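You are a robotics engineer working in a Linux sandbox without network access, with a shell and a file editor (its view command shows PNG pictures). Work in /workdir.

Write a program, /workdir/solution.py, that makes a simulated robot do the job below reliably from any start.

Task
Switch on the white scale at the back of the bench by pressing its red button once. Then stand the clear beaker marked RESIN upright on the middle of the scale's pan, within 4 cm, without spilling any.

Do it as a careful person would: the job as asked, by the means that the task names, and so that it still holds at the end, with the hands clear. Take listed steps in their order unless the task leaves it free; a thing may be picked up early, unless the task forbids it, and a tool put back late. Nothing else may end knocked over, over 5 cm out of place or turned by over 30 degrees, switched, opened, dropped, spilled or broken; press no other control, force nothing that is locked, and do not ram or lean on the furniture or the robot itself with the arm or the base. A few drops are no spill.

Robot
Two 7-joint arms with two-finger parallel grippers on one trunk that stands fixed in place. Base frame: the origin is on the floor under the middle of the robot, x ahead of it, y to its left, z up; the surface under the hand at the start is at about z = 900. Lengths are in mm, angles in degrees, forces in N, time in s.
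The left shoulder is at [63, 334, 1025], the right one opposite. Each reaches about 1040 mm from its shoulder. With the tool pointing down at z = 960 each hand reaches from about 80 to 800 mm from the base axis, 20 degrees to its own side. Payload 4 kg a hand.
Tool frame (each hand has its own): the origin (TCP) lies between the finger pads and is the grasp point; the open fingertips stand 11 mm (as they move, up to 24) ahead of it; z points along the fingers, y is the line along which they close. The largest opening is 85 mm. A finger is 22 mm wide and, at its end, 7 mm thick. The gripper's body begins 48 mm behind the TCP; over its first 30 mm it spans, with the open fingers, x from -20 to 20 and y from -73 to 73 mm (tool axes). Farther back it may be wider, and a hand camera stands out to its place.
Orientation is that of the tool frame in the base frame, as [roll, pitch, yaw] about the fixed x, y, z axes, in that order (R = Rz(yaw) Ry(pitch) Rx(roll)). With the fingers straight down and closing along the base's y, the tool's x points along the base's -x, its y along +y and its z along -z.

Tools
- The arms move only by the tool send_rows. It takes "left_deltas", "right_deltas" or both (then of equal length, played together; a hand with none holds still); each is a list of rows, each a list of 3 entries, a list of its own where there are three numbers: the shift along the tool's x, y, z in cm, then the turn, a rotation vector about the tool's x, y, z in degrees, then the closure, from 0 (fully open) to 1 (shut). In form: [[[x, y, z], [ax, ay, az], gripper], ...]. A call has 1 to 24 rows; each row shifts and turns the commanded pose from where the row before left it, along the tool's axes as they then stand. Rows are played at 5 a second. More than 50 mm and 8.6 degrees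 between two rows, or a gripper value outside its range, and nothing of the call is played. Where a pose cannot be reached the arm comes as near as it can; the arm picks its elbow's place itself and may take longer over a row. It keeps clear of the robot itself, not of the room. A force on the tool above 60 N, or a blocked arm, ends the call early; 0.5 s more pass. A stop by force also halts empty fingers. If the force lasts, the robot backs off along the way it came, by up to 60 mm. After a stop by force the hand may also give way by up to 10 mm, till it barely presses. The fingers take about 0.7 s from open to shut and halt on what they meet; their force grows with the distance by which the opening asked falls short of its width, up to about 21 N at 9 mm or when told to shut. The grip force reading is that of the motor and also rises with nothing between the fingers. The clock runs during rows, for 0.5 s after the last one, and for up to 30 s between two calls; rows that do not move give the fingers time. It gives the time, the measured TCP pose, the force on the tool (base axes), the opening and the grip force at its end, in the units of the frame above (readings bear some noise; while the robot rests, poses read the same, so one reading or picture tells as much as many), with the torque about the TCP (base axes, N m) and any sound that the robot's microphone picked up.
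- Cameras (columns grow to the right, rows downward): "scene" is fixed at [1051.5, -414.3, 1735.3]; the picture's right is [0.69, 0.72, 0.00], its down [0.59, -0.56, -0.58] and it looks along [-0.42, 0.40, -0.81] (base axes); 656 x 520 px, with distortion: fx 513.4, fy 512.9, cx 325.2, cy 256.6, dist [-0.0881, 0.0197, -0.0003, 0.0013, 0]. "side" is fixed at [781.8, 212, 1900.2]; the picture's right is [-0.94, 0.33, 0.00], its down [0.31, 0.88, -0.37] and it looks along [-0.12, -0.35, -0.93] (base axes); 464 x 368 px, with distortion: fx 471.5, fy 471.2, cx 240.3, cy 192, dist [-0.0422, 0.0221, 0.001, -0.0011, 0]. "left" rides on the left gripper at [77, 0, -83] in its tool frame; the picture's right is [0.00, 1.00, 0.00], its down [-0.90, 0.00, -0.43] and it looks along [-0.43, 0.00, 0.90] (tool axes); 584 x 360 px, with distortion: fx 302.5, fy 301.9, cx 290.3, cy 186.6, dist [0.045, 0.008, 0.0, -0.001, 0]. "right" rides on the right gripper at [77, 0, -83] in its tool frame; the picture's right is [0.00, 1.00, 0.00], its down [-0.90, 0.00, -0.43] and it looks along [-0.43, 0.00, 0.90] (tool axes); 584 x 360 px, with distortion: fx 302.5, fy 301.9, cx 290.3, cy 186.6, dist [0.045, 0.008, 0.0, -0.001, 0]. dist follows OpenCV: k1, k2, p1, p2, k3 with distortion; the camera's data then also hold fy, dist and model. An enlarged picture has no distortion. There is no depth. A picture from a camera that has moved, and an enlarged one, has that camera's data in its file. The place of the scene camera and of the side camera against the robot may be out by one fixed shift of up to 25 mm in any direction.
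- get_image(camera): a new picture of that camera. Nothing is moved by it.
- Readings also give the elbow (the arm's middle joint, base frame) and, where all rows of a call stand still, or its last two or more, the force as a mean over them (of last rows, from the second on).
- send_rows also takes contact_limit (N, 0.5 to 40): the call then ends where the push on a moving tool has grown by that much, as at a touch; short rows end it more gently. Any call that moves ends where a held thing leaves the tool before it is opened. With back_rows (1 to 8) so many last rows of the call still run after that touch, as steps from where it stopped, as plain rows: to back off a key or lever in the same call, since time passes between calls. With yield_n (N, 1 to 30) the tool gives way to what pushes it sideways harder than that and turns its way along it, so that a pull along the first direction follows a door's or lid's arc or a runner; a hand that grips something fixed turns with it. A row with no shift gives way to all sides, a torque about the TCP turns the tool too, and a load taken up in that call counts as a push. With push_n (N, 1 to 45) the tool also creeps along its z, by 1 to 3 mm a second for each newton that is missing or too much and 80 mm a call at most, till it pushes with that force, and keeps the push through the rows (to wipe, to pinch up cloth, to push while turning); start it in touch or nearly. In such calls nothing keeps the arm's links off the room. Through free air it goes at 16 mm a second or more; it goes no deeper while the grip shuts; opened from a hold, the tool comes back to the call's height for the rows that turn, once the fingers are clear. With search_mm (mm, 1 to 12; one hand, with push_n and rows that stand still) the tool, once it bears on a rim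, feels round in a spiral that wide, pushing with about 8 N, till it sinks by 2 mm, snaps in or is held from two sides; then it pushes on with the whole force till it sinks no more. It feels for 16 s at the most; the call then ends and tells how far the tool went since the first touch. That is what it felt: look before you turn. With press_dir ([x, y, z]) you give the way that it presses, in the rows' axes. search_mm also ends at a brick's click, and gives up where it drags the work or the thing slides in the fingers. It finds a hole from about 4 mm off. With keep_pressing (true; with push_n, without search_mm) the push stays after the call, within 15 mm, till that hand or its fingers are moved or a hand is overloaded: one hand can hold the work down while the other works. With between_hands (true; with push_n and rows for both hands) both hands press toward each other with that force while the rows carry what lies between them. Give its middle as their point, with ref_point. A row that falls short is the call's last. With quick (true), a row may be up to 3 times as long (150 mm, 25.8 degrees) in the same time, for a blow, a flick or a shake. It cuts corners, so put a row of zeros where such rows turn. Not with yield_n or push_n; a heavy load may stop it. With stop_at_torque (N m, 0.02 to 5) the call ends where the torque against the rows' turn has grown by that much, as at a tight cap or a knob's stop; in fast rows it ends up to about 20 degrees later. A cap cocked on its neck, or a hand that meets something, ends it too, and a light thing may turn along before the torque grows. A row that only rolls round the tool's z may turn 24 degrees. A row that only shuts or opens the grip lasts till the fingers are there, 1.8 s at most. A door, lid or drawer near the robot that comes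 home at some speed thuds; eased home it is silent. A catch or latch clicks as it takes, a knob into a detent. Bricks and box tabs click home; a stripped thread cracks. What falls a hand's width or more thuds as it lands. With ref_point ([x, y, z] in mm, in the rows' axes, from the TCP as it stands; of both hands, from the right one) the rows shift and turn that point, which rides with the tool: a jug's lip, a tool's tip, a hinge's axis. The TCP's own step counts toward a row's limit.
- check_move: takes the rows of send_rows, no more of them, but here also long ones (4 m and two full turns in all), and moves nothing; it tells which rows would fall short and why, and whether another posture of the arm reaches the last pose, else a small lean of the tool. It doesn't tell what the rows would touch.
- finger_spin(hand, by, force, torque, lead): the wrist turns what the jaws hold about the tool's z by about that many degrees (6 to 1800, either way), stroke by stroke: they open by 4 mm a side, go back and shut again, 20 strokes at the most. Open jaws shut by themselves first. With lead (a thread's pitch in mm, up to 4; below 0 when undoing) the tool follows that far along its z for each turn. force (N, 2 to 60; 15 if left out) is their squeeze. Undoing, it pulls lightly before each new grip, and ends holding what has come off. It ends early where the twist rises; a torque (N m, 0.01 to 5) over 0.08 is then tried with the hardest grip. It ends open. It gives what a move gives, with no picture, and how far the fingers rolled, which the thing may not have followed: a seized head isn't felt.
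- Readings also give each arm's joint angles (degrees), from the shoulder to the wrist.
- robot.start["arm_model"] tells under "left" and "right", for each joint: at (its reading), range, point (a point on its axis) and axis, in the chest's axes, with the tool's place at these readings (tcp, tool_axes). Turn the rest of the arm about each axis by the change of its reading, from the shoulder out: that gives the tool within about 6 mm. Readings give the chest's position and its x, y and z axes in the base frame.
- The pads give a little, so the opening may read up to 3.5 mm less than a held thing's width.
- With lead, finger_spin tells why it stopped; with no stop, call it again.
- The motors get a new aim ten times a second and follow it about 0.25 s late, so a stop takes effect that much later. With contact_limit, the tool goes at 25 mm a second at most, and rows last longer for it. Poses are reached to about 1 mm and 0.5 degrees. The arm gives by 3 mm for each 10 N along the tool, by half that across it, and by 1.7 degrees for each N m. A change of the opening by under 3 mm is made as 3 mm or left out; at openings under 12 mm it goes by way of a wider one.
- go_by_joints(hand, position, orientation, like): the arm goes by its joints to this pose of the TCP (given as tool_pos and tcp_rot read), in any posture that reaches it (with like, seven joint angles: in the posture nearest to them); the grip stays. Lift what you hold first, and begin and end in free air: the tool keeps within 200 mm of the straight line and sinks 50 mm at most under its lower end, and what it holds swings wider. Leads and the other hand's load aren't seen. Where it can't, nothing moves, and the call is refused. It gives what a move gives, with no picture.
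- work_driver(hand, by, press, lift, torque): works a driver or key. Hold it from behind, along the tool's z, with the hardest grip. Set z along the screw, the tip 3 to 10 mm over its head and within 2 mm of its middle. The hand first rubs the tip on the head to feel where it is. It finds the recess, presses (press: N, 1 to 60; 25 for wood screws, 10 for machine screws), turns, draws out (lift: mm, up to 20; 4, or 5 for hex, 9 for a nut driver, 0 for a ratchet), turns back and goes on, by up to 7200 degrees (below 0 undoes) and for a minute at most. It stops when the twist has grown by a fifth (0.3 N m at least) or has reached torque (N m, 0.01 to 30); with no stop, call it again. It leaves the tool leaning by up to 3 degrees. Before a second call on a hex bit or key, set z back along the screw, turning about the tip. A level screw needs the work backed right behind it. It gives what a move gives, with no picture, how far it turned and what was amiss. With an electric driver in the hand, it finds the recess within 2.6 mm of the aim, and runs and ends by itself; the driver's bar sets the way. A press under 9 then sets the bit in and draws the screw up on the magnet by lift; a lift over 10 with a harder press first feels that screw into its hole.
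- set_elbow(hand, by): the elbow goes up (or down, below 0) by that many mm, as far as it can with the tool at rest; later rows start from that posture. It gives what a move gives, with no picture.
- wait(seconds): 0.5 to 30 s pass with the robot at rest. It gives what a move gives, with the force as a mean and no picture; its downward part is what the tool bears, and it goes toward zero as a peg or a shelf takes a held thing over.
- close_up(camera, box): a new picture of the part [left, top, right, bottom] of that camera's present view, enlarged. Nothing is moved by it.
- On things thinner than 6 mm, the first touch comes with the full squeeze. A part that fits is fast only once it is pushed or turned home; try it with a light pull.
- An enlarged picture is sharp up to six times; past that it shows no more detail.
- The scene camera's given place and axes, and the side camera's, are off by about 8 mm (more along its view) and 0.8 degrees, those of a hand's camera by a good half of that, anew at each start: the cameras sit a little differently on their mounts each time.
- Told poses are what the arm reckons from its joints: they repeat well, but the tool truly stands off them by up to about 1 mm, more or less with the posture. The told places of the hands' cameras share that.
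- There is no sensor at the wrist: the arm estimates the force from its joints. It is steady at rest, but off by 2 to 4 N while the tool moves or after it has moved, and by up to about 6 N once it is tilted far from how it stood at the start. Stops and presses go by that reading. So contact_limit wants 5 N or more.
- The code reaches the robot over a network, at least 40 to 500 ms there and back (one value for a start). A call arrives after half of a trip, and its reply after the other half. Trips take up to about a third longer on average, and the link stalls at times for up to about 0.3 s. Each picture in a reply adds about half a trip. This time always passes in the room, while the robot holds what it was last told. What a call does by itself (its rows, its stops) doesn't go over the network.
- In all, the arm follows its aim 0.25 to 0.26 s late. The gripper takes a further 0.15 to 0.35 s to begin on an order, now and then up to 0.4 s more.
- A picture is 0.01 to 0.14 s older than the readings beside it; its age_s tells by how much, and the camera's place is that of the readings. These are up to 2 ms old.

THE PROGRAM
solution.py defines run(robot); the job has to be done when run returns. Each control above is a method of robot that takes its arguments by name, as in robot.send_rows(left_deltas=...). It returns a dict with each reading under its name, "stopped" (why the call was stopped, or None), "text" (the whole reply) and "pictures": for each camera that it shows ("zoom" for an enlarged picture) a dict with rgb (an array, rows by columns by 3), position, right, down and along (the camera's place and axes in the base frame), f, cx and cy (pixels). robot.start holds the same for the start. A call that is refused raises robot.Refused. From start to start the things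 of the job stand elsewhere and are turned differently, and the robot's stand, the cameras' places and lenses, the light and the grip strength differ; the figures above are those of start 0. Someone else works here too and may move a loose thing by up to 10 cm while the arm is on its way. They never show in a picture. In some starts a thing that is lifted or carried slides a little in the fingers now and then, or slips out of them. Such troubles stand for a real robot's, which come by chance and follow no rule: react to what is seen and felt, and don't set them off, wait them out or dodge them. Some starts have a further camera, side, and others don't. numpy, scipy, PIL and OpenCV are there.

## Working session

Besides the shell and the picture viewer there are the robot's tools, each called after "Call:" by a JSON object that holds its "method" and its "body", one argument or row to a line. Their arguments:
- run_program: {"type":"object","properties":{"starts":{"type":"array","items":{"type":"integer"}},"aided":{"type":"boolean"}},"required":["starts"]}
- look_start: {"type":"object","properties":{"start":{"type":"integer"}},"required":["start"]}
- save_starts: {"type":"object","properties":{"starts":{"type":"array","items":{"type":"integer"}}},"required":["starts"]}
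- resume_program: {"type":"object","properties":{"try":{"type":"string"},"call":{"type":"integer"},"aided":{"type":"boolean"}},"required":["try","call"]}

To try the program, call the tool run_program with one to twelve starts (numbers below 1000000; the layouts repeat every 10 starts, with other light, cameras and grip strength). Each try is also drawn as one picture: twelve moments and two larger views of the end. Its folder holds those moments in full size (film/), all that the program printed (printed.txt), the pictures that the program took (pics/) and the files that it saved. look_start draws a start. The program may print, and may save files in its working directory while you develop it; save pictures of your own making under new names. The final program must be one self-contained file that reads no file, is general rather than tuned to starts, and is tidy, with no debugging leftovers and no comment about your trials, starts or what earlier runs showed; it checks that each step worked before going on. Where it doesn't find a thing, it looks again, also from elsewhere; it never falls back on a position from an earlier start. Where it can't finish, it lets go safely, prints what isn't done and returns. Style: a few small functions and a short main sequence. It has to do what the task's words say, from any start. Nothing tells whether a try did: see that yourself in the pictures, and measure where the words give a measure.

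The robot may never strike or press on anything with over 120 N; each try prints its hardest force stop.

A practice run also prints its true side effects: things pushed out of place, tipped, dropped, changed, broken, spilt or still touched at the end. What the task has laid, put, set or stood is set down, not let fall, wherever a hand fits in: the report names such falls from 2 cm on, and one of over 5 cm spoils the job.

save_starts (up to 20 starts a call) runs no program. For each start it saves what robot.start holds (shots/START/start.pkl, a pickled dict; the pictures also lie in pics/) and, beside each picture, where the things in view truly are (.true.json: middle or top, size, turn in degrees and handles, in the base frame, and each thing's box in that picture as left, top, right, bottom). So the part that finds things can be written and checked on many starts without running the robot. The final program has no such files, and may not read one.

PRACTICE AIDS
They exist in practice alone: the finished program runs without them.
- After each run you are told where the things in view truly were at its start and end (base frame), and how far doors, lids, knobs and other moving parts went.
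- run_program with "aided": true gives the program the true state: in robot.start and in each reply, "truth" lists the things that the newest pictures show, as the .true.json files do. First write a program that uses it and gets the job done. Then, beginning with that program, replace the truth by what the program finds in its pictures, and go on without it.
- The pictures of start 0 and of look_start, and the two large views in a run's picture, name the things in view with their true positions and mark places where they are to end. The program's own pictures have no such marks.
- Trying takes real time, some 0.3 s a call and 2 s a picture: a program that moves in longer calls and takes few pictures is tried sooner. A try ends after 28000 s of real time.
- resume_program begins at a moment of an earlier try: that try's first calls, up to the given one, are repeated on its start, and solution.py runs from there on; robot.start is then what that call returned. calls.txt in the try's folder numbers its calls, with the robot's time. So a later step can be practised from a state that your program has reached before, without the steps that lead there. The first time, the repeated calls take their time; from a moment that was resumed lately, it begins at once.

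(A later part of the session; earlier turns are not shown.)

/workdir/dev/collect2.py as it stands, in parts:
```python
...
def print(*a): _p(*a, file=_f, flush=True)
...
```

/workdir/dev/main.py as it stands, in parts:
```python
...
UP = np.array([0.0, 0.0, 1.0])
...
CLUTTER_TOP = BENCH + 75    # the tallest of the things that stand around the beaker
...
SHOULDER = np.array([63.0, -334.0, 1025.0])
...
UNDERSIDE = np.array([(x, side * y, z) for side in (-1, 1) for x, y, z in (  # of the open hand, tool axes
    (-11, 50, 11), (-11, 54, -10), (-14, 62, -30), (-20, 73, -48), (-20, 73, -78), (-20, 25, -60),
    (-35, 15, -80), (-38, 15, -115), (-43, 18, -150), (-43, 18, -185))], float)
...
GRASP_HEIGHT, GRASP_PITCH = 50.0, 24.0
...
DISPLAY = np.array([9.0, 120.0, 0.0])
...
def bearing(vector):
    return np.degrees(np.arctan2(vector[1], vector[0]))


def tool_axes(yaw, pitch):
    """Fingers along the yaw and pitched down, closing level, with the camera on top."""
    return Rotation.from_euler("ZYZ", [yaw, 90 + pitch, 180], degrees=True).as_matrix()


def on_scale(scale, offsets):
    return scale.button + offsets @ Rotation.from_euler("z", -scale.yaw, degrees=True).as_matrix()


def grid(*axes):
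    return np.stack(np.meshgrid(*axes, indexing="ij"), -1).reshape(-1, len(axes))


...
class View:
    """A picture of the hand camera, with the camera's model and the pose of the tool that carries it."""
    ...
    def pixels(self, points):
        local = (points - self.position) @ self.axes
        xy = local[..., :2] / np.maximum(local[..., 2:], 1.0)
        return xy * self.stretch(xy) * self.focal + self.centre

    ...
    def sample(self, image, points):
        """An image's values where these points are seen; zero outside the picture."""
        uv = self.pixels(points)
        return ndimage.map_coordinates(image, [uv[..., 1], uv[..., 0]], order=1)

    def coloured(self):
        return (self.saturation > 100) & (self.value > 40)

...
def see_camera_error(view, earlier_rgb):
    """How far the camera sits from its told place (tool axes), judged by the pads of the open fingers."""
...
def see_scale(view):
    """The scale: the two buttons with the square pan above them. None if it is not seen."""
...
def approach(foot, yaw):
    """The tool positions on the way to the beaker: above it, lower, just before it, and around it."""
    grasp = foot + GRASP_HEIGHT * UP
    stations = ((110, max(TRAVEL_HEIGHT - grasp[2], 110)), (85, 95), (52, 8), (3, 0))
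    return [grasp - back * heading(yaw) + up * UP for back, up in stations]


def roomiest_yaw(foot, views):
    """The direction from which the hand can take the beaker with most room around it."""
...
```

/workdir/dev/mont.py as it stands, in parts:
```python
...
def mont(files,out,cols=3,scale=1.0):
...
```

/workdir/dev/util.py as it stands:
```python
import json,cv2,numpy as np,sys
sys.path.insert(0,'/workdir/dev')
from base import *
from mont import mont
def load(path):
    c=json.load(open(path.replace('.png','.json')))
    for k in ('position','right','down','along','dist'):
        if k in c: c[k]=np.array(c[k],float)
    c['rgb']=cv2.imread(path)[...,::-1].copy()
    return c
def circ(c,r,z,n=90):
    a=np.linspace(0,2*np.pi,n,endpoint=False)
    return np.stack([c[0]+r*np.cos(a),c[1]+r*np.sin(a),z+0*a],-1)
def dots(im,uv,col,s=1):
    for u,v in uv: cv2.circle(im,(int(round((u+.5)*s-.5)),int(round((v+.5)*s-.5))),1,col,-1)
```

```bash
cd /workdir && cat dev/main.py
```

```text
"""Switch the white scale on, then stand the RESIN beaker on the middle of its pan.

The right arm does the job and finds everything with its hand camera; the left arm is parked.
Lengths are in mm and angles in degrees, in the base frame unless said otherwise.
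"""
from collections import namedtuple

import cv2
import numpy as np
from scipy import ndimage, optimize
from scipy.spatial.transform import Rotation

UP = np.array([0.0, 0.0, 1.0])
BENCH = 900.0
CLUTTER_TOP = BENCH + 75    # the tallest of the things that stand around the beaker
TRAVEL_HEIGHT = BENCH + 230

# The right arm.
SHOULDER = np.array([63.0, -334.0, 1025.0])
UPPER_ARM, FOREARM, HAND = 421.0, 314.0, 310.0
SHUT_TIP = np.array([11.0, 0.0, 24.0])  # upper edge of the shut fingertips, tool axes
UNDERSIDE = np.array([(x, side * y, z) for side in (-1, 1) for x, y, z in (  # of the open hand, tool axes
    (-11, 50, 11), (-11, 54, -10), (-14, 62, -30), (-20, 73, -48), (-20, 73, -78), (-20, 25, -60),
    (-35, 15, -80), (-38, 15, -115), (-43, 18, -150), (-43, 18, -185))], float)

# The beaker, which narrows toward its foot, and how it is taken.
BEAKER_HEIGHT, RIM_RADIUS, FOOT_RADIUS, TAPER = 100.0, 39.4, 34.5, 0.058
GRASP_HEIGHT, GRASP_PITCH = 50.0, 24.0

# The scale, from the middle of its red button: (into the scale, to the left, up).
BUTTON_HEIGHT, BUTTON_SPACING = 42.0, 40.0
BUTTON_FACE = np.array([-5.5, 0.0, 0.0])
DISPLAY = np.array([9.0, 120.0, 0.0])
PAN, PAN_HALF_WIDTH = np.array([122.5, 80.0, 31.0]), 97.0
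PRESS_PITCH = 52.0

# Where to look from: tool position, yaw, pitch.
SCALE_VIEWPOINTS = (((480, -170, 1130), 10, 25), ((520, 0, 1170), 10, 25), ((540, -300, 1170), 0, 25))
BENCH_VIEWPOINTS = (((350, 50, 1240), 38, 40), ((520, 20, 1220), 20, 40), ((290, 190, 1200), 60, 40),
                    ((400, -150, 1240), 10, 45), ((700, -60, 1180), 15, 28))

Scale = namedtuple("Scale", "button yaw")


class Trouble(Exception):
    """A step did not work."""


# ---------------------------------------------------------------- geometry

def ring(angles):
    """Level unit vectors at these angles (radians)."""
    return np.stack([np.cos(angles), np.sin(angles), np.zeros_like(angles)], -1)


def heading(yaw):
    return ring(np.radians(yaw))


def bearing(vector):
    return np.degrees(np.arctan2(vector[1], vector[0]))


def tool_axes(yaw, pitch):
    """Fingers along the yaw and pitched down, closing level, with the camera on top."""
    return Rotation.from_euler("ZYZ", [yaw, 90 + pitch, 180], degrees=True).as_matrix()


def on_scale(scale, offsets):
    return scale.button + offsets @ Rotation.from_euler("z", -scale.yaw, degrees=True).as_matrix()


def grid(*axes):
    return np.stack(np.meshgrid(*axes, indexing="ij"), -1).reshape(-1, len(axes))


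def peak(score, candidates, step=1.0):
    """The best of the candidates, refined, and its score."""
    scores = np.concatenate([score(part) for part in np.array_split(candidates, 1 + len(candidates) // 4000)])
    start = candidates[scores.argmax()]
    simplex = np.vstack([start, start + step * np.eye(len(start))])
    fit = optimize.minimize(lambda p: -score(p[None])[0], start, method="Nelder-Mead",
                            options={"initial_simplex": simplex, "xatol": 0.05, "fatol": 1e-3})
    return fit.x, -fit.fun


def elbow_up(position, axes):
    """Joint angles for a tool pose with the elbow at its highest; None if the pose is awkward to reach."""
    wrist = position - HAND * axes[:, 2]
    span = wrist - SHOULDER
    reach = np.linalg.norm(span)
    if not 270 < reach < 725 or np.hypot(*wrist[:2]) < 150:
        return None
    bend = np.arccos((reach ** 2 - UPPER_ARM ** 2 - FOREARM ** 2) / (2 * UPPER_ARM * FOREARM))
    lean = np.arccos(span[2] / reach) - np.arctan2(FOREARM * np.sin(bend), UPPER_ARM + FOREARM * np.cos(bend))
    turn, lean, bend = bearing(span), np.degrees(lean), np.degrees(bend)
    forearm = Rotation.from_euler("ZY", [turn, lean + bend], degrees=True)
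    twist, flex, roll = (forearm.inv() * Rotation.from_matrix(axes * (-1, -1, 1))).as_euler("ZYZ", degrees=True)
    if abs(twist) > 90:
        twist, flex, roll = twist - np.copysign(180, twist), -flex, roll - np.copysign(180, roll)
    return [float(angle) for angle in (turn, lean, 0, bend, -twist, flex, -roll)] if abs(flex) < 105 else None


# ---------------------------------------------------------------- seeing

class View:
    """A picture of the hand camera, with the camera's model and the pose of the tool that carries it."""

    def __init__(self, picture, tool, axes, camera_error):
        self.rgb, self.tool, self.tool_axes = picture["rgb"], tool, axes
        self.hue, self.saturation, self.value = cv2.cvtColor(self.rgb, cv2.COLOR_RGB2HSV).astype(int).transpose(2, 0, 1)
        self.position = picture["position"] + axes @ camera_error
        self.axes = np.column_stack([picture[name] for name in ("right", "down", "along")])
        self.focal = np.array([picture["f"], picture.get("fy", picture["f"])])
        self.centre = np.array([picture["cx"], picture["cy"]])
        self.radial = picture.get("dist", (0.0, 0.0))[:2]

    def stretch(self, xy):
        squared = np.minimum((xy ** 2).sum(-1, keepdims=True), 2.0)
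        return 1 + squared * (self.radial[0] + squared * self.radial[1])

    def pixels(self, points):
        local = (points - self.position) @ self.axes
        xy = local[..., :2] / np.maximum(local[..., 2:], 1.0)
        return xy * self.stretch(xy) * self.focal + self.centre

    def mm_per_pixel(self, points):
        return (points - self.position) @ self.axes[:, 2] / self.focal[0]

    def on_level(self, pixels, z):
        """Where the rays through these pixels meet the height z."""
        xy = distorted = (pixels - self.centre) / self.focal
        for _ in range(5):
            xy = distorted / self.stretch(xy)
        rays = xy @ self.axes[:, :2].T + self.axes[:, 2]
        return self.position + rays * (z - self.position[2]) / rays[..., 2:]

    def sample(self, image, points):
        """An image's values where these points are seen; zero outside the picture."""
        uv = self.pixels(points)
        return ndimage.map_coordinates(image, [uv[..., 1], uv[..., 0]], order=1)

    def coloured(self):
        return (self.saturation > 100) & (self.value > 40)

    def edges(self, blur):
        """The direction of edges and thin lines, however faint, as complex numbers of twice the angle."""
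        image = cv2.GaussianBlur(self.rgb.astype(np.float32), (0, 0), 0.6 * blur)
        slope = cv2.Sobel(image, cv2.CV_32F, 1, 0) + 1j * cv2.Sobel(image, cv2.CV_32F, 0, 1)
        energy = ndimage.gaussian_filter((abs(slope) ** 2).sum(-1), blur)
        return -ndimage.gaussian_filter((slope ** 2).sum(-1), blur) / (energy + 2 * np.median(energy) + 1e-6)

    def match(self, edges, lines):
        """How well the edges follow polylines (..., points, 3), from -1 to 1."""
        uv = self.pixels(lines)
        steps = np.diff(uv[..., 0] + 1j * uv[..., 1])
        seen = self.sample(edges, (lines[..., 1:, :] + lines[..., :-1, :]) / 2)
        return (seen * np.conj(steps) ** 2 / (abs(steps) ** 2 + 1e-9)).real.mean(-1)


def see_camera_error(view, earlier_rgb):
    """How far the camera sits from its told place (tool axes), judged by the pads of the open fingers."""
    light = ndimage.gaussian_filter(np.log(np.mean([view.rgb, earlier_rgb], (0, 3)) + 10), 0.8)
    borders = []  # a point on a border of a pad, and the way to the border's lighter side
    for side, t in grid([-1, 1], np.linspace(0.1, 0.9, 9)):
        borders += [[(20 * t - 10, 42.6 * side, 9.3), (0, 0, 1)], [(-10.5, 42.6 * side, 9 - 30 * t), (-1, 0, 0)],
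                    [(11, 44.3 * side, 9 - 34 * t), (0, side, 0)], [(11, 49.8 * side, -3 - 22 * t), (0, -side, 0)]]
    points, lighter = np.array(borders).transpose(1, 0, 2)

    def contrast(errors):
        bright, dark = (view.sample(light, view.tool + (points + way * lighter - errors[:, None]) @ view.tool_axes.T)
                        for way in (0.8, -0.8))
        return np.minimum(bright - dark, 0.4).mean(-1)

    return peak(contrast, grid(*[np.arange(-16.0, 17.0)] * 3), 0.5)[0]


def see_buttons(view):
    """Every place where a red button has a blue one at its left, as on the front of the scale."""
    def spots(first_hue, hues):
        mask = view.coloured() & ((view.hue - first_hue) % 180 < hues)
        _, _, stats, middles = cv2.connectedComponentsWithStats(mask.astype(np.uint8))
        places = view.on_level(middles[1:], BENCH + BUTTON_HEIGHT)
        widths = np.sqrt(stats[1:, cv2.CC_STAT_AREA]) * view.mm_per_pixel(places)
        return places[(widths > 9) & (widths < 24)]

    return [Scale(red, bearing(blue - red) - 90) for red in spots(168, 22) for blue in spots(98, 30)
            if abs(np.linalg.norm(blue - red) - BUTTON_SPACING) < 7 and abs(bearing(blue - red) - 90) < 45]


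def see_scale(view):
    """The scale: the two buttons with the square pan above them. None if it is not seen."""
    edges = view.edges(1.5)
    corners = PAN + PAN_HALF_WIDTH * np.array([(-1, -1, 0), (-1, 1, 0), (1, 1, 0), (1, -1, 0), (-1, -1, 0)])
    outline = np.vstack([np.linspace(a, b, 12, endpoint=False) for a, b in zip(corners, corners[1:])])
    for button, yaw in see_buttons(view):
        def fit(poses):
            return view.match(edges, np.array([on_scale(Scale(button + (x, y, 0), a), outline) for x, y, a in poses]))
        pose, score = peak(fit, grid(np.arange(-8.0, 9, 2), np.arange(-6.0, 7, 2), yaw + np.arange(-8, 9)))
        if score > 0.4:
            return Scale(button, pose[2])
    return None


def see_display_lit(view, scale):
    green = view.rgb[..., 1].astype(float) - view.rgb[..., (0, 2)].mean(-1) > 35
    window = on_scale(scale, DISPLAY + grid([0], np.arange(-50, 51), np.arange(-15, 16)))
    return view.sample(green.astype(float), window).mean() > 0.01


def see_beaker(view, scale, around, within):
    """The foot of the beaker, standing upright on the bench or the pan near a place; None if it is not seen."""
    edges = view.edges(np.clip(1 / view.mm_per_pixel(around + BEAKER_HEIGHT * UP), 1.1, 3.0))
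    bright_colour = (view.coloured() & (view.value > 90)).astype(float)
    pan = on_scale(scale, PAN)

    def stand(places):
        over_pan = (abs(places - pan[:2]) < PAN_HALF_WIDTH).all(-1)
        return np.column_stack([places, np.where(over_pan, pan[2], BENCH)])

    def fit(places):
        feet = stand(places)[:, None]
        x, y, z = np.moveaxis(view.position - feet, -1, 0)
        facing, spread = np.arctan2(y, x), np.arccos(np.minimum((FOOT_RADIUS + TAPER * z) / np.hypot(x, y), 0.95))
        heights = np.linspace(0, 0.9 * BEAKER_HEIGHT, 9)[:, None]
        rim = feet + BEAKER_HEIGHT * UP + RIM_RADIUS * ring(np.linspace(0, 2 * np.pi, 41))
        base = feet + (FOOT_RADIUS - 1) * ring(facing + spread * np.linspace(-1, 1, 13))
        sides = [feet + heights * UP + (FOOT_RADIUS + TAPER * heights) * ring(facing + way * spread) for way in (-1, 1)]
        shape = 0.55 * view.match(edges, rim) + 0.15 * sum(view.match(edges, line) for line in (base, *sides))
        return shape - 0.6 * view.sample(bright_colour, (rim + 4 * sides[0][:, 4:5] + 4 * sides[1][:, 4:5]) / 9).mean(-1)

    steps = np.arange(-within, within + 1, 4.0 if within > 150 else 2.0)
    place, score = peak(fit, around[:2] + grid(steps, steps))
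    return stand(place[None])[0] if score > 0.48 else None


def see_between_fingers(view):
    """The foot and the tilt (top forward) of the beaker between the fingers, from its rim; None if it is not seen."""
    left = -view.tool_axes[:, 1]
    forward = np.cross(left, UP)
    edges = view.edges(2.0)
    circle = ring(np.linspace(0, 2 * np.pi, 61))

    def rim(poses):
        ahead, aside, above, tilt = poses.T[..., None, None]
        axis = UP * np.cos(np.radians(tilt)) + forward * np.sin(np.radians(tilt))
        middle = view.tool + ahead * forward + aside * left + above * axis
        return middle, axis, circle[:, :1] * left + circle[:, 1:2] * np.cross(left, axis)

    def fit(poses):
        middle, _, spokes = rim(poses)
        return sum(view.match(edges, middle + (RIM_RADIUS + wall) * spokes) for wall in (-0.9, 0.9)) / 2

    pose, score = peak(fit, grid(np.arange(-12.0, 21, 2), [-3, 0, 3], np.arange(12, 72, 2), np.arange(-30, 31, 3)))
    middle, axis, _ = rim(pose[None])
    return ((middle - BEAKER_HEIGHT * axis)[0, 0], pose[3]) if score > 0.45 else None


def see_room(view):
    """A function that tells how far points are seen to be from the coloured things on the bench."""
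    free = ~view.coloured()
    tips = view.pixels(view.tool + np.array([(11, 36, 11), (11, -36, 11)]) @ view.tool_axes.T).astype(int)
    free[tips[:, 1].min():, :tips[:, 0].min()] = free[tips[:, 1].min():, tips[:, 0].max():] = False
    distance = ndimage.distance_transform_edt(free)
    return lambda points: view.sample(distance, points) * view.mm_per_pixel(points)


# ---------------------------------------------------------------- moving

class Arm:
    """The right arm, moved by poses in the base frame. A move that does not arrive raises Trouble."""

    def __init__(self, robot):
        self.robot, self.reading, self.closure, self.camera_error = robot, robot.start, 0.0, None

    @property
    def position(self):
        return np.array(self.reading["right_tool_pos"], float)

    @property
    def axes(self):
        return Rotation.from_euler("xyz", self.reading["right_tcp_rot"], degrees=True).as_matrix()

    @property
    def yaw(self):
        return bearing(self.axes[:, 2])

    @property
    def pitch(self):
        return -np.degrees(np.arcsin(self.axes[2, 2]))

    @property
    def holding(self):
        return self.closure > 0 and 62 < self.reading["right_opening"] < 83

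    def look(self):
        picture = self.robot.get_image(camera="right")["pictures"]["right"]
        if self.camera_error is None:
            as_told = View(picture, self.position, self.axes, np.zeros(3))
            self.camera_error = see_camera_error(as_told, self.robot.start["pictures"]["right"]["rgb"])
        return View(picture, self.position, self.axes, self.camera_error)

    def swing(self, position, yaw, pitch):
        """Go by the joints through free air, ending with the elbow up."""
        position, axes = np.array(position, float), tool_axes(yaw, pitch)
        angles = Rotation.from_matrix(axes).as_euler("xyz", degrees=True)
        self.reading = self.robot.go_by_joints(hand="right", position=position.tolist(), orientation=angles.tolist(),
                                               like=elbow_up(position, axes))
        self.check_arrival(position)

    def rows(self, position, axes, row_mm, row_degrees):
        shift, turn = position - self.position, Rotation.from_matrix(self.axes.T @ axes).as_rotvec(degrees=True)
        count = int(max(np.linalg.norm(shift) / row_mm, np.linalg.norm(turn) / row_degrees)) + 1
        on_the_way = self.axes @ Rotation.from_rotvec(np.outer(np.arange(count), turn / count), degrees=True).as_matrix()
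        return [[(shift @ now / count / 10).tolist(), (turn / count).tolist(), self.closure] for now in on_the_way]

    def send(self, rows, **options):
        self.reading = self.robot.send_rows(right_deltas=rows, **options)
        return self.reading["stopped"]

    def move(self, position, axes=None, speed=150, **options):
        """Go along a straight line at this speed (mm/s), in legs, between which the elbow is kept off the bench."""
        axes = self.axes if axes is None else axes
        verdict = self.robot.check_move(right_deltas=self.rows(position, axes, 60, 15))["text"]
        if "fall short" in verdict:
            raise Trouble(verdict)
        for _ in range(20):
            if self.reading["right_elbow"][2] < BENCH + 250:
                self.reading = self.robot.set_elbow(hand="right", by=120)
            rows = self.rows(position, axes, speed / 5, 5)
            if self.send(rows[:10], **options):
                raise Trouble(self.reading["stopped"])
            if len(rows) <= 10:
                break
        if np.linalg.norm(self.position - position) > 2:
            self.send(self.rows(position, axes, speed / 5, 5)[:10], **options)
        self.check_arrival(position)

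    def check_arrival(self, position):
        if self.reading["stopped"] or np.linalg.norm(self.position - position) > 6:
            raise Trouble(self.reading["stopped"] or "the hand did not arrive")

    def feel(self, shift, force):
        """Creep along a shift until something pushes back with this force."""
        self.send(self.rows(self.position + shift, self.axes, max(2, np.linalg.norm(shift) / 23), 5), contact_limit=force)

    def grip(self, closure):
        self.closure = closure
        self.send([[[0, 0, 0], [0, 0, 0], closure]] * 3)


def park_left_arm(robot):
    reading = robot.go_by_joints(hand="left", position=[230, 660, 1240], orientation=[180, 0, -125],
                                 like=robot.start["left_joint angles"])
    if reading["stopped"]:
        raise Trouble(reading["stopped"])


def set_down(arm, foot_above):
    """Lower the held beaker, whose foot is about this far above its place, until it stands; open the fingers."""
    if foot_above > 20:
        arm.move(arm.position - (foot_above - 15) * UP, speed=50, contact_limit=12)
    for _ in range(3):
        arm.feel(-25 * UP, 7)
        held = see_between_fingers(arm.look())
        if arm.reading["stopped"]:
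            break
    arm.grip(0.0)


def withdraw(arm):
    """Open the fingers, draw them back level from whatever is between them, and rise."""
    if arm.closure:
        arm.grip(0.0)
    if arm.position[2] < TRAVEL_HEIGHT - 10:
        arm.move(arm.position - 55 * heading(arm.yaw) + 10 * UP, speed=60)
        arm.move(arm.position * (1, 1, 0) - 50 * heading(arm.yaw) + TRAVEL_HEIGHT * UP)


# ---------------------------------------------------------------- the steps of the job

def find_scale(arm):
    for viewpoint in SCALE_VIEWPOINTS:
        arm.swing(*viewpoint)
        scale = see_scale(arm.look())
        if scale is not None:
            return scale
    raise Trouble("the scale was not found")


def before_button(scale, gap, lift=0.0):
    """The tool pose with the shut fingertips a gap before the button, then lifted back along the fingers."""
    axes = tool_axes(scale.yaw, PRESS_PITCH)
    return on_scale(scale, BUTTON_FACE - (gap, 0, 0)) - axes @ (SHUT_TIP + (0, 0, lift)), axes


def switch_on(arm, scale):
    """Press the red button, and again only if the display stays dark. Returns the scale as seen from near by."""
    for force in (15, 28, 42, None):
        arm.move(*before_button(scale, 12, 100))
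        view = arm.look()
        near = [s.button for s in see_buttons(view) if np.linalg.norm(s.button - scale.button) < 25]
        scale = Scale(near[0], scale.yaw) if near else scale
        if see_display_lit(view, scale):
            return scale
        if force is None:
            raise Trouble("the display stays dark")
        arm.grip(1.0)
        arm.move(*before_button(scale, 12))
        arm.feel((18 + force / 2) * heading(scale.yaw), force)
        arm.move(*before_button(scale, 12), speed=60)


def find_beaker(arm, scale):
    """The beaker's foot, and the view that shows it."""
    for position, yaw, pitch in BENCH_VIEWPOINTS:
        arm.swing(position, yaw, pitch)
        view = arm.look()
        foot = see_beaker(view, scale, np.array([*position[:2], BENCH]) + 250 * heading(yaw), 400)
        if foot is not None:
            return foot, view
    raise Trouble("the beaker was not found standing upright")


def approach(foot, yaw):
    """The tool positions on the way to the beaker: above it, lower, just before it, and around it."""
    grasp = foot + GRASP_HEIGHT * UP
    stations = ((110, max(TRAVEL_HEIGHT - grasp[2], 110)), (85, 95), (52, 8), (3, 0))
    return [grasp - back * heading(yaw) + up * UP for back, up in stations]


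def roomiest_yaw(foot, views):
    """The direction from which the hand can take the beaker with most room around it."""
    rooms = [see_room(view) for view in views]
    straight = bearing(foot - SHOULDER)

    def cost(yaw):
        axes, stations = tool_axes(yaw, GRASP_PITCH), approach(foot, yaw)
        if any(elbow_up(station, axes) is None for station in stations):
            return np.inf
        points = np.vstack([station + UNDERSIDE @ axes.T for station in np.linspace(*stations[2:], 3)])
        room = np.max([points[:, 2] - CLUTTER_TOP] + [room_at(points) for room_at in rooms], 0)
        return (np.maximum(32 - room, 0) ** 2).mean() + 0.1 * abs(yaw - straight)

    yaw = min(straight + np.arange(-75, 61, 5), key=cost)
    if cost(yaw) == np.inf:
        raise Trouble("the beaker is out of reach")
    return yaw


def sight(arm, scale, foot):
    """Look at the beaker again; it has to be about where it was."""
    view = arm.look()
    seen = see_beaker(view, scale, foot, 24)
    if seen is None or np.linalg.norm(seen - foot) > 24:
        raise Trouble("the beaker is no longer where it was seen")
    return seen, view


def take_beaker(arm, scale, foot, survey):
    """Close in on the beaker, looking again at every station, and grip it. Returns where it stands."""
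    first_yaw = roomiest_yaw(foot, [survey])
    arm.swing(approach(foot, first_yaw)[0], first_yaw, GRASP_PITCH)
    foot, view = sight(arm, scale, foot)
    yaw = roomiest_yaw(foot, [survey, view])
    if abs(yaw - first_yaw) > 15:
        arm.swing(approach(foot, yaw)[0], yaw, GRASP_PITCH)
    axes = tool_axes(yaw, GRASP_PITCH)
    arm.move(approach(foot, yaw)[1], axes)
    foot, _ = sight(arm, scale, foot)
    arm.move(approach(foot, yaw)[2], axes, contact_limit=12)
    foot, _ = sight(arm, scale, foot)
    arm.move(approach(foot, yaw)[2], axes, contact_limit=12)
    arm.move(approach(foot, yaw)[3], axes, speed=50, contact_limit=12)
    held = see_between_fingers(arm.look())
    if held is None or np.linalg.norm((held[0] - foot)[:2]) > 10:
        raise Trouble("the beaker is not between the fingers")
    arm.grip(1.0)
    if not arm.holding:
        raise Trouble("the fingers did not close on the beaker")
    return foot


def carry(arm, goal, yaw):
    """Bring the held beaker's foot to a goal, upright, in legs; before each, see how it sits in the fingers."""
    for _ in range(15):
        if not arm.holding:
            raise Trouble("the beaker left the fingers")
        held = see_between_fingers(arm.look())
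        foot, tilt = held or (arm.position - GRASP_HEIGHT * UP, arm.pitch - GRASP_PITCH)
        remaining = np.linalg.norm(goal - foot)
        if remaining < 6:
            return
        share = min(1, 160 / remaining)
        axes = tool_axes(arm.yaw + share * (yaw - arm.yaw), np.clip(arm.pitch - tilt, 8, 30))
        aim = foot + (goal - foot) * (share, share, 1)
        arm.move(aim + axes @ arm.axes.T @ (arm.position - foot), axes, speed=90)
    raise Trouble("the beaker keeps sliding in the fingers")


def move_beaker(arm, foot, pan):
    """Lift the gripped beaker and stand it on the pan; if that fails, stand it back where it was."""
    height, yaw = max(pan[2], CLUTTER_TOP) + 30, arm.yaw
    above_start, above_pan = (np.array([*place[:2], height]) for place in (foot, pan))
    try:
        carry(arm, above_start, yaw)
        carry(arm, above_pan, bearing(pan - SHOULDER))
        set_down(arm, height - pan[2])
    finally:
        if arm.holding:
            carry(arm, above_start, yaw)
            set_down(arm, height - foot[2])


def weigh_beaker(arm, scale):
    pan = on_scale(scale, PAN)
    for _ in range(6):
        withdraw(arm)
        foot, view = see_beaker(arm.look(), scale, pan, 24), None
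        if foot is None:
            foot, view = find_beaker(arm, scale)
        if np.linalg.norm(foot - pan) < 35:
            return
        try:
            move_beaker(arm, take_beaker(arm, scale, foot, view), pan)
        except (Trouble, arm.robot.Refused) as trouble:
            print("Trying again:", trouble)
    raise Trouble("the beaker could not be brought to the pan")


def run(robot):
    arm = Arm(robot)
    undone = "the scale is not switched on and the beaker is not on its pan"
    try:
        park_left_arm(robot)
        scale = switch_on(arm, find_scale(arm))
        undone = "the beaker is not on the pan"
        weigh_beaker(arm, scale)
        print("Done: the scale is on and the beaker stands on the middle of its pan.")
    except (Trouble, robot.Refused) as trouble:
        print(f"Not done: {undone} ({trouble}).")
```

```bash
cd /workdir && cat dev/wrap.py && cat dev/t6.py && cat dev/mont.py && cat dev/t2.py && ls runs dev
```

```text
# ---- development wrapper
import pickle as _pk, traceback as _tb
_log = open('log.txt', 'w'); _shots = []; _state = {}
def _w(*a): print(*a, file=_log, flush=True)
def _r(x):
    if isinstance(x, (tuple, list)): return [_r(v) for v in x]
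    try: return np.round(x, 2).tolist()
    except Exception: return type(x).__name__
class _Robot:
    def __init__(s, r): s._r, s.start, s.Refused = r, r.start, r.Refused
    def __getattr__(s, name):
        def call(**kw):
            try: o = getattr(s._r, name)(**kw)
            except s.Refused as e: _w('REFUSED', name, e); raise
            T = {t['name']: t for t in o.get('truth', [])}; c = T.get('resin cup')
            if name == 'check_move':
                if 'every row' not in o['text']: _w('CHECK', o['text'])
            elif name == 'get_image':
                a = _state['arm']
                _shots.append(dict(pic=o['pictures']['right'], truth=T, pose=(a.position, a.axes), err=a.camera_error, caller=_tb.extract_stack()[-3].name))
                _w('PIC', len(_shots)-1, _shots[-1]['caller'], c and (c['centre'], c['tilt']))
            else:
                _w(name, o['time_s'], o['right_tool_pos'], o['right_tcp_rot'], 'F', o['right_force'], 'q', np.round(o['right_joint angles']).astype(int).tolist(), 'el', o['right_elbow'], 'op', o['right_opening'], o['right_grip_force'], o.get('heard', ''), o['stopped'] and 'STOP ' + o['stopped'][:130])
            return o
        return call
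def _spy(name):
    f = globals()[name]
    def g(*a, **k):
        o = f(*a, **k); _w('  ', name, _r(o)); return o
    globals()[name] = g
for _n in ('peak', 'see_scale', 'see_display_lit', 'roomiest_yaw', 'see_between_fingers'): _spy(_n)
_init = Arm.__init__
def _ini(s, r): _init(s, r); _state['arm'] = s
Arm.__init__ = _ini
_run = run
def run(robot):
    try: _run(_Robot(robot))
    finally: _pk.dump(_shots, open('shots.pkl', 'wb'))
import sys; sys.path.insert(0,'dev')
import pickle,glob,time,numpy as np,main as M,base
from main import *
assert np.allclose(tool_axes(30,24),base.frame(30,24))
print([np.round(elbow_up(np.array(p,float),tool_axes(y,t))).tolist() for p,y,t in SCALE_VIEWPOINTS+BENCH_VIEWPOINTS])
sc=[];pk=M.peak
def peak(*a):
    o=pk(*a); sc.append(round(float(o[1]),2)); return o
M.peak=peak
for d in sorted(glob.glob('runs/00[46]_start*')):
    L=pickle.load(open(d+'/log.pkl','rb')); E={e['tag']:e for e in L}; sc.clear(); t=time.time()
    err=see_camera_error(View(E['S']['pic'],*E['S']['pose'],np.zeros(3)),E['B']['pic']['rgb'])
    V=lambda k:View(E[k]['pic'],*E[k]['pose'],err)
    s=see_scale(V('S')); c=np.array(E['B']['truth']['resin cup']['centre'])-50*UP
    f=see_beaker(V('B'),s,np.array([350,50,900])+250*heading(38),400)
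    y=[round(x-bearing(c-SHOULDER)) for x in (roomiest_yaw(f,[V('B')]),roomiest_yaw(f,[V('B'),V('O')]))]
    r=[see_beaker(V(k),s,f,24) for k in('H','G0')]; h=see_between_fingers(V('G')); e=see_beaker(V('E'),s,on_scale(s,PAN),24); e0=see_beaker(V('P2'),s,on_scale(s,PAN),24)
    print(d[-7:],(on_scale(s,PAN)-E['S']['truth']['parts scale pan']['top']).round(),[bool(see_display_lit(V(k),s)) for k in('S','P0','P1','P2')],(f-c).round(),y,sc,round(time.time()-t,1))
import sys,cv2,numpy as np
def mont(files,out,cols=3,scale=1.0):
    ims=[cv2.imread(f) if isinstance(f,str) else f for f in files]
    ims=[cv2.resize(i,None,fx=scale,fy=scale,interpolation=cv2.INTER_AREA if scale<1 else cv2.INTER_CUBIC) for i in ims]
    h=max(i.shape[0] for i in ims);w=max(i.shape[1] for i in ims)
    rows=(len(ims)+cols-1)//cols
    M=np.zeros((rows*h,cols*w,3),np.uint8)
    for k,i in enumerate(ims):
        M[k//cols*h:k//cols*h+i.shape[0],k%cols*w:k%cols*w+i.shape[1]]=i
    cv2.imwrite(out,M)
if __name__=='__main__':
    mont(sys.argv[4:],sys.argv[1],int(sys.argv[2]),float(sys.argv[3]))
from util import *
L=pickle.load(open(sys.argv[1]+'/log.pkl','rb'))
mont([e['pic']['rgb'][...,::-1] for e in L if e['tag'] in sys.argv[2:]],'view/a.png',2,0.8)
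dev:
base.py
collect1.py
collect2.py
main.py
mont.py
t1.py
t2.py
t3.py
t4.py
t5.py
t6.py
util.py
vision.py
wrap.py

runs:
002_start1
003_start0
004_start2
004_start3
004_start4
004_start6
005_start4
006_start10
006_start11
006_start5
006_start7
006_start8
006_start9
```

```bash
cd /workdir && cat > dev/t7.py <<'E'
import sys; sys.path.insert(0,'dev')
import pickle,glob,numpy as np
from main import *
from mont import mont
ims=[]
for d in sorted(glob.glob('runs/00[46]_start*')):
    L=pickle.load(open(d+'/log.pkl','rb')); E={e['tag']:e for e in L}
    err=see_camera_error(View(E['S']['pic'],*E['S']['pose'],np.zeros(3)),E['B']['pic']['rgb'])
    V=lambda k:View(E[k]['pic'],*E[k]['pose'],err)
    s=see_scale(V('S'))
    for k in ('P0','P2'):
        v=V(k); im=v.rgb[...,::-1].copy()
        w=on_scale(s,DISPLAY+grid([0],[-50,50],[-15,15])); uv=v.pixels(w)
        for p in uv: cv2.circle(im,tuple(p.astype(int)),2,(0,0,255),-1)
        g=v.rgb[...,1].astype(float)-v.rgb[...,(0,2)].mean(-1)
        ww=v.sample(g,on_scale(s, DISPLAY + grid([0], np.arange(-50, 51), np.arange(-15, 16))))
        print(d[-7:],k,np.percentile(ww,[50,90,97,99,100]).round(), (ww>35).mean().round(3))
        if k=='P2': ims.append(im[:260,:400])
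mont(ims,'view/a.png',4,0.8)
E
python dev/t7.py
```

```text
_start2 P0 [1. 6. 7. 7. 8.] 0.0
_start2 P2 [ 5. 31. 44. 50. 60.] 0.075
_start3 P0 [1. 3. 4. 4. 5.] 0.0
_start3 P2 [ 2. 22. 37. 42. 55.] 0.038
_start4 P0 [1. 6. 6. 7. 8.] 0.0
_start4 P2 [ 3. 24. 40. 47. 57.] 0.047
_start6 P0 [-0.  4.  4.  5.  5.] 0.0
_start6 P2 [ 3. 29. 41. 47. 58.] 0.061
start10 P0 [1. 4. 5. 5. 6.] 0.0
start10 P2 [ 2. 27. 36. 41. 50.] 0.037
start11 P0 [1. 4. 5. 5. 6.] 0.0
start11 P2 [ 3. 17. 32. 39. 55.] 0.019
_start5 P0 [-1.  3.  4.  4.  5.] 0.0
_start5 P2 [ 1. 26. 38. 44. 51.] 0.052
_start7 P0 [0. 2. 3. 3. 4.] 0.0
_start7 P2 [ 1. 10. 24. 29. 43.] 0.004
_start8 P0 [-0.  4.  5.  5.  6.] 0.0
_start8 P2 [ 1. 22. 34. 43. 54.] 0.028
_start9 P0 [-1.  3.  5.  6.  9.] 0.0
_start9 P2 [ 0. 12. 24. 32. 53.] 0.005
```

View /workdir/view/a.png

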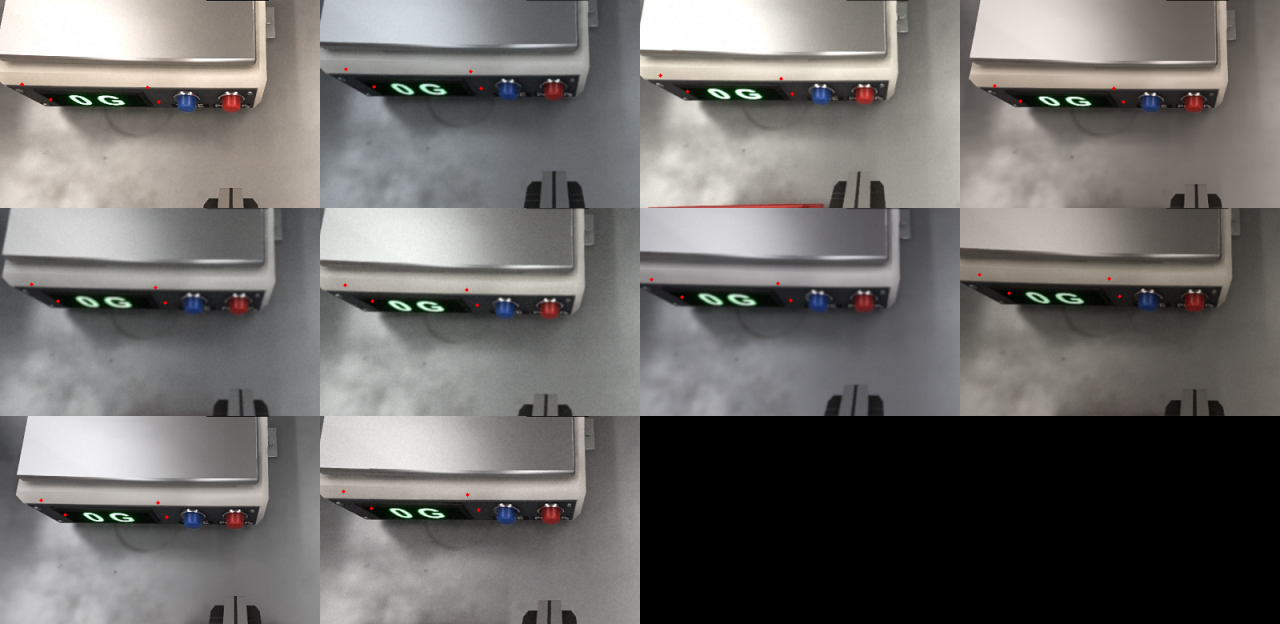

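```bash
cd /workdir && cat > dev/t8.py <<'E'
import sys; sys.path.insert(0,'dev')
import pickle,glob,numpy as np
from main import *
from mont import mont
ims=[]
for d in sorted(glob.glob('runs/00[46]_start*')):
    L=pickle.load(open(d+'/log.pkl','rb')); E={e['tag']:e for e in L}
    err=see_camera_error(View(E['S']['pic'],*E['S']['pose'],np.zeros(3)),E['B']['pic']['rgb'])
    V=lambda k:View(E[k]['pic'],*E[k]['pose'],err)
    c=np.array(E['B']['truth']['resin cup']['centre'])-50*UP
    v=V(sys.argv[1]); im=v.rgb[...,::-1].copy(); im[v.coloured()]=(0,255,255)
    yaw=bearing(c-SHOULDER)
    for y,col in((yaw,(0,0,255)),(roomiest_yaw(c,[v]),(0,255,0))):
        axes, stations = tool_axes(y, GRASP_PITCH), approach(c, y)
        points = np.vstack([station + UNDERSIDE @ axes.T for station in np.linspace(*stations[2:], 3)])
        points=points[points[:,2]<CLUTTER_TOP+32]
        for p in v.pixels(points): cv2.circle(im,tuple(p.astype(int)),2,col,-1)
    cv2.putText(im,d[-7:],(10,30),0,1,(255,0,0),2)
    ims.append(im)
mont(ims,'view/a.png',3,0.85)
E
python dev/t8.py B
```

```text
(no output)
```

View /workdir/view/a.png

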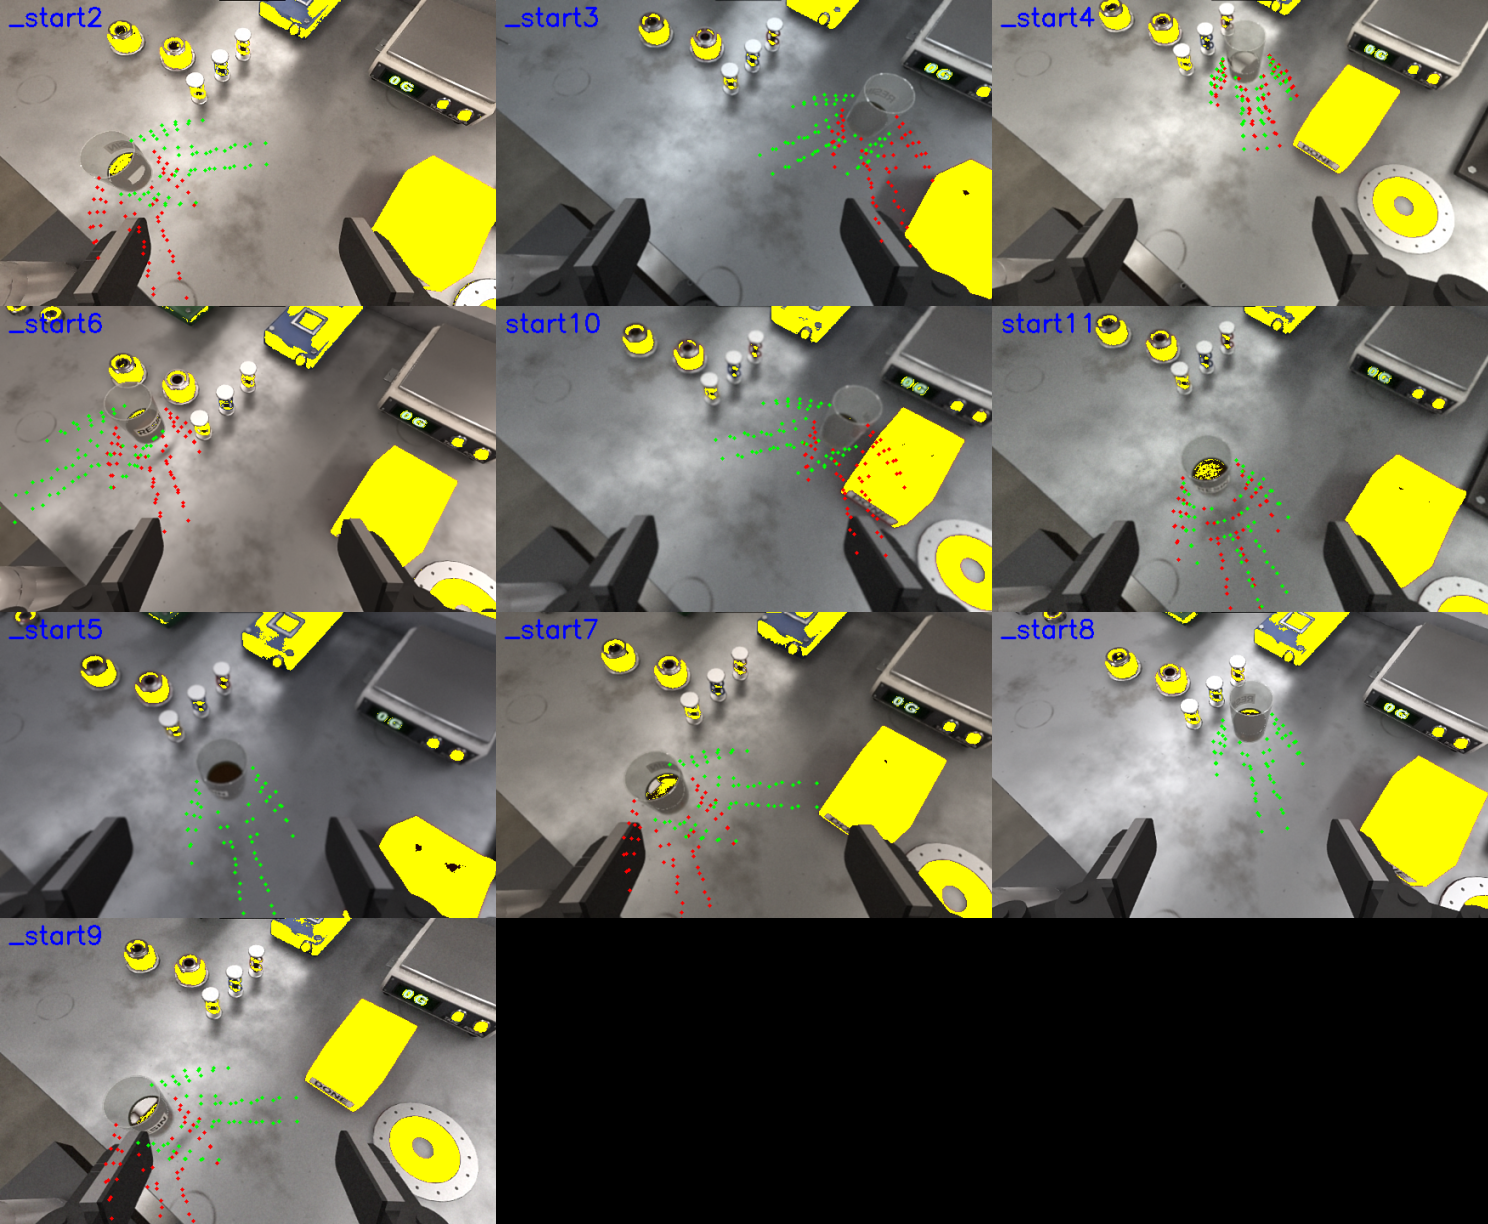

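```bash
cd /workdir && python dev/t8.py O && grep -n "'O'" -B6 -A3 dev/collect2.py | head -40
```

```text
87-    shot(robot, a, 'P2')
88-    a.grip = 0.0
89-    a.move([350, 50, 1240], frame(38, 40))
90-    T = shot(robot, a, 'B'); c = np.array(T.get('resin cup', {'centre': c})['centre'])
91-    yaw = np.degrees(np.arctan2(c[1]+334, c[0]-63))
92-    a.move([c[0], c[1], 1130] - 135*heading(yaw), frame(yaw, 40))
93:    T = shot(robot, a, 'O'); c = np.array(T.get('resin cup', {'centre': c})['centre'])
94-    obst = np.array([t['centre'][:2] for t in robot.start['truth'] if 'valve spring' in t['name']] + [np.array(truth(robot.start)['finished parts bin']['centre'][:2]) + [dx, dy] for dx in range(-70, 71, 20) for dy in (-35, 35)])
95-    def cost(y):
96-        h = heading(y)[:2]; s = np.array([-h[1], h[0]])
```

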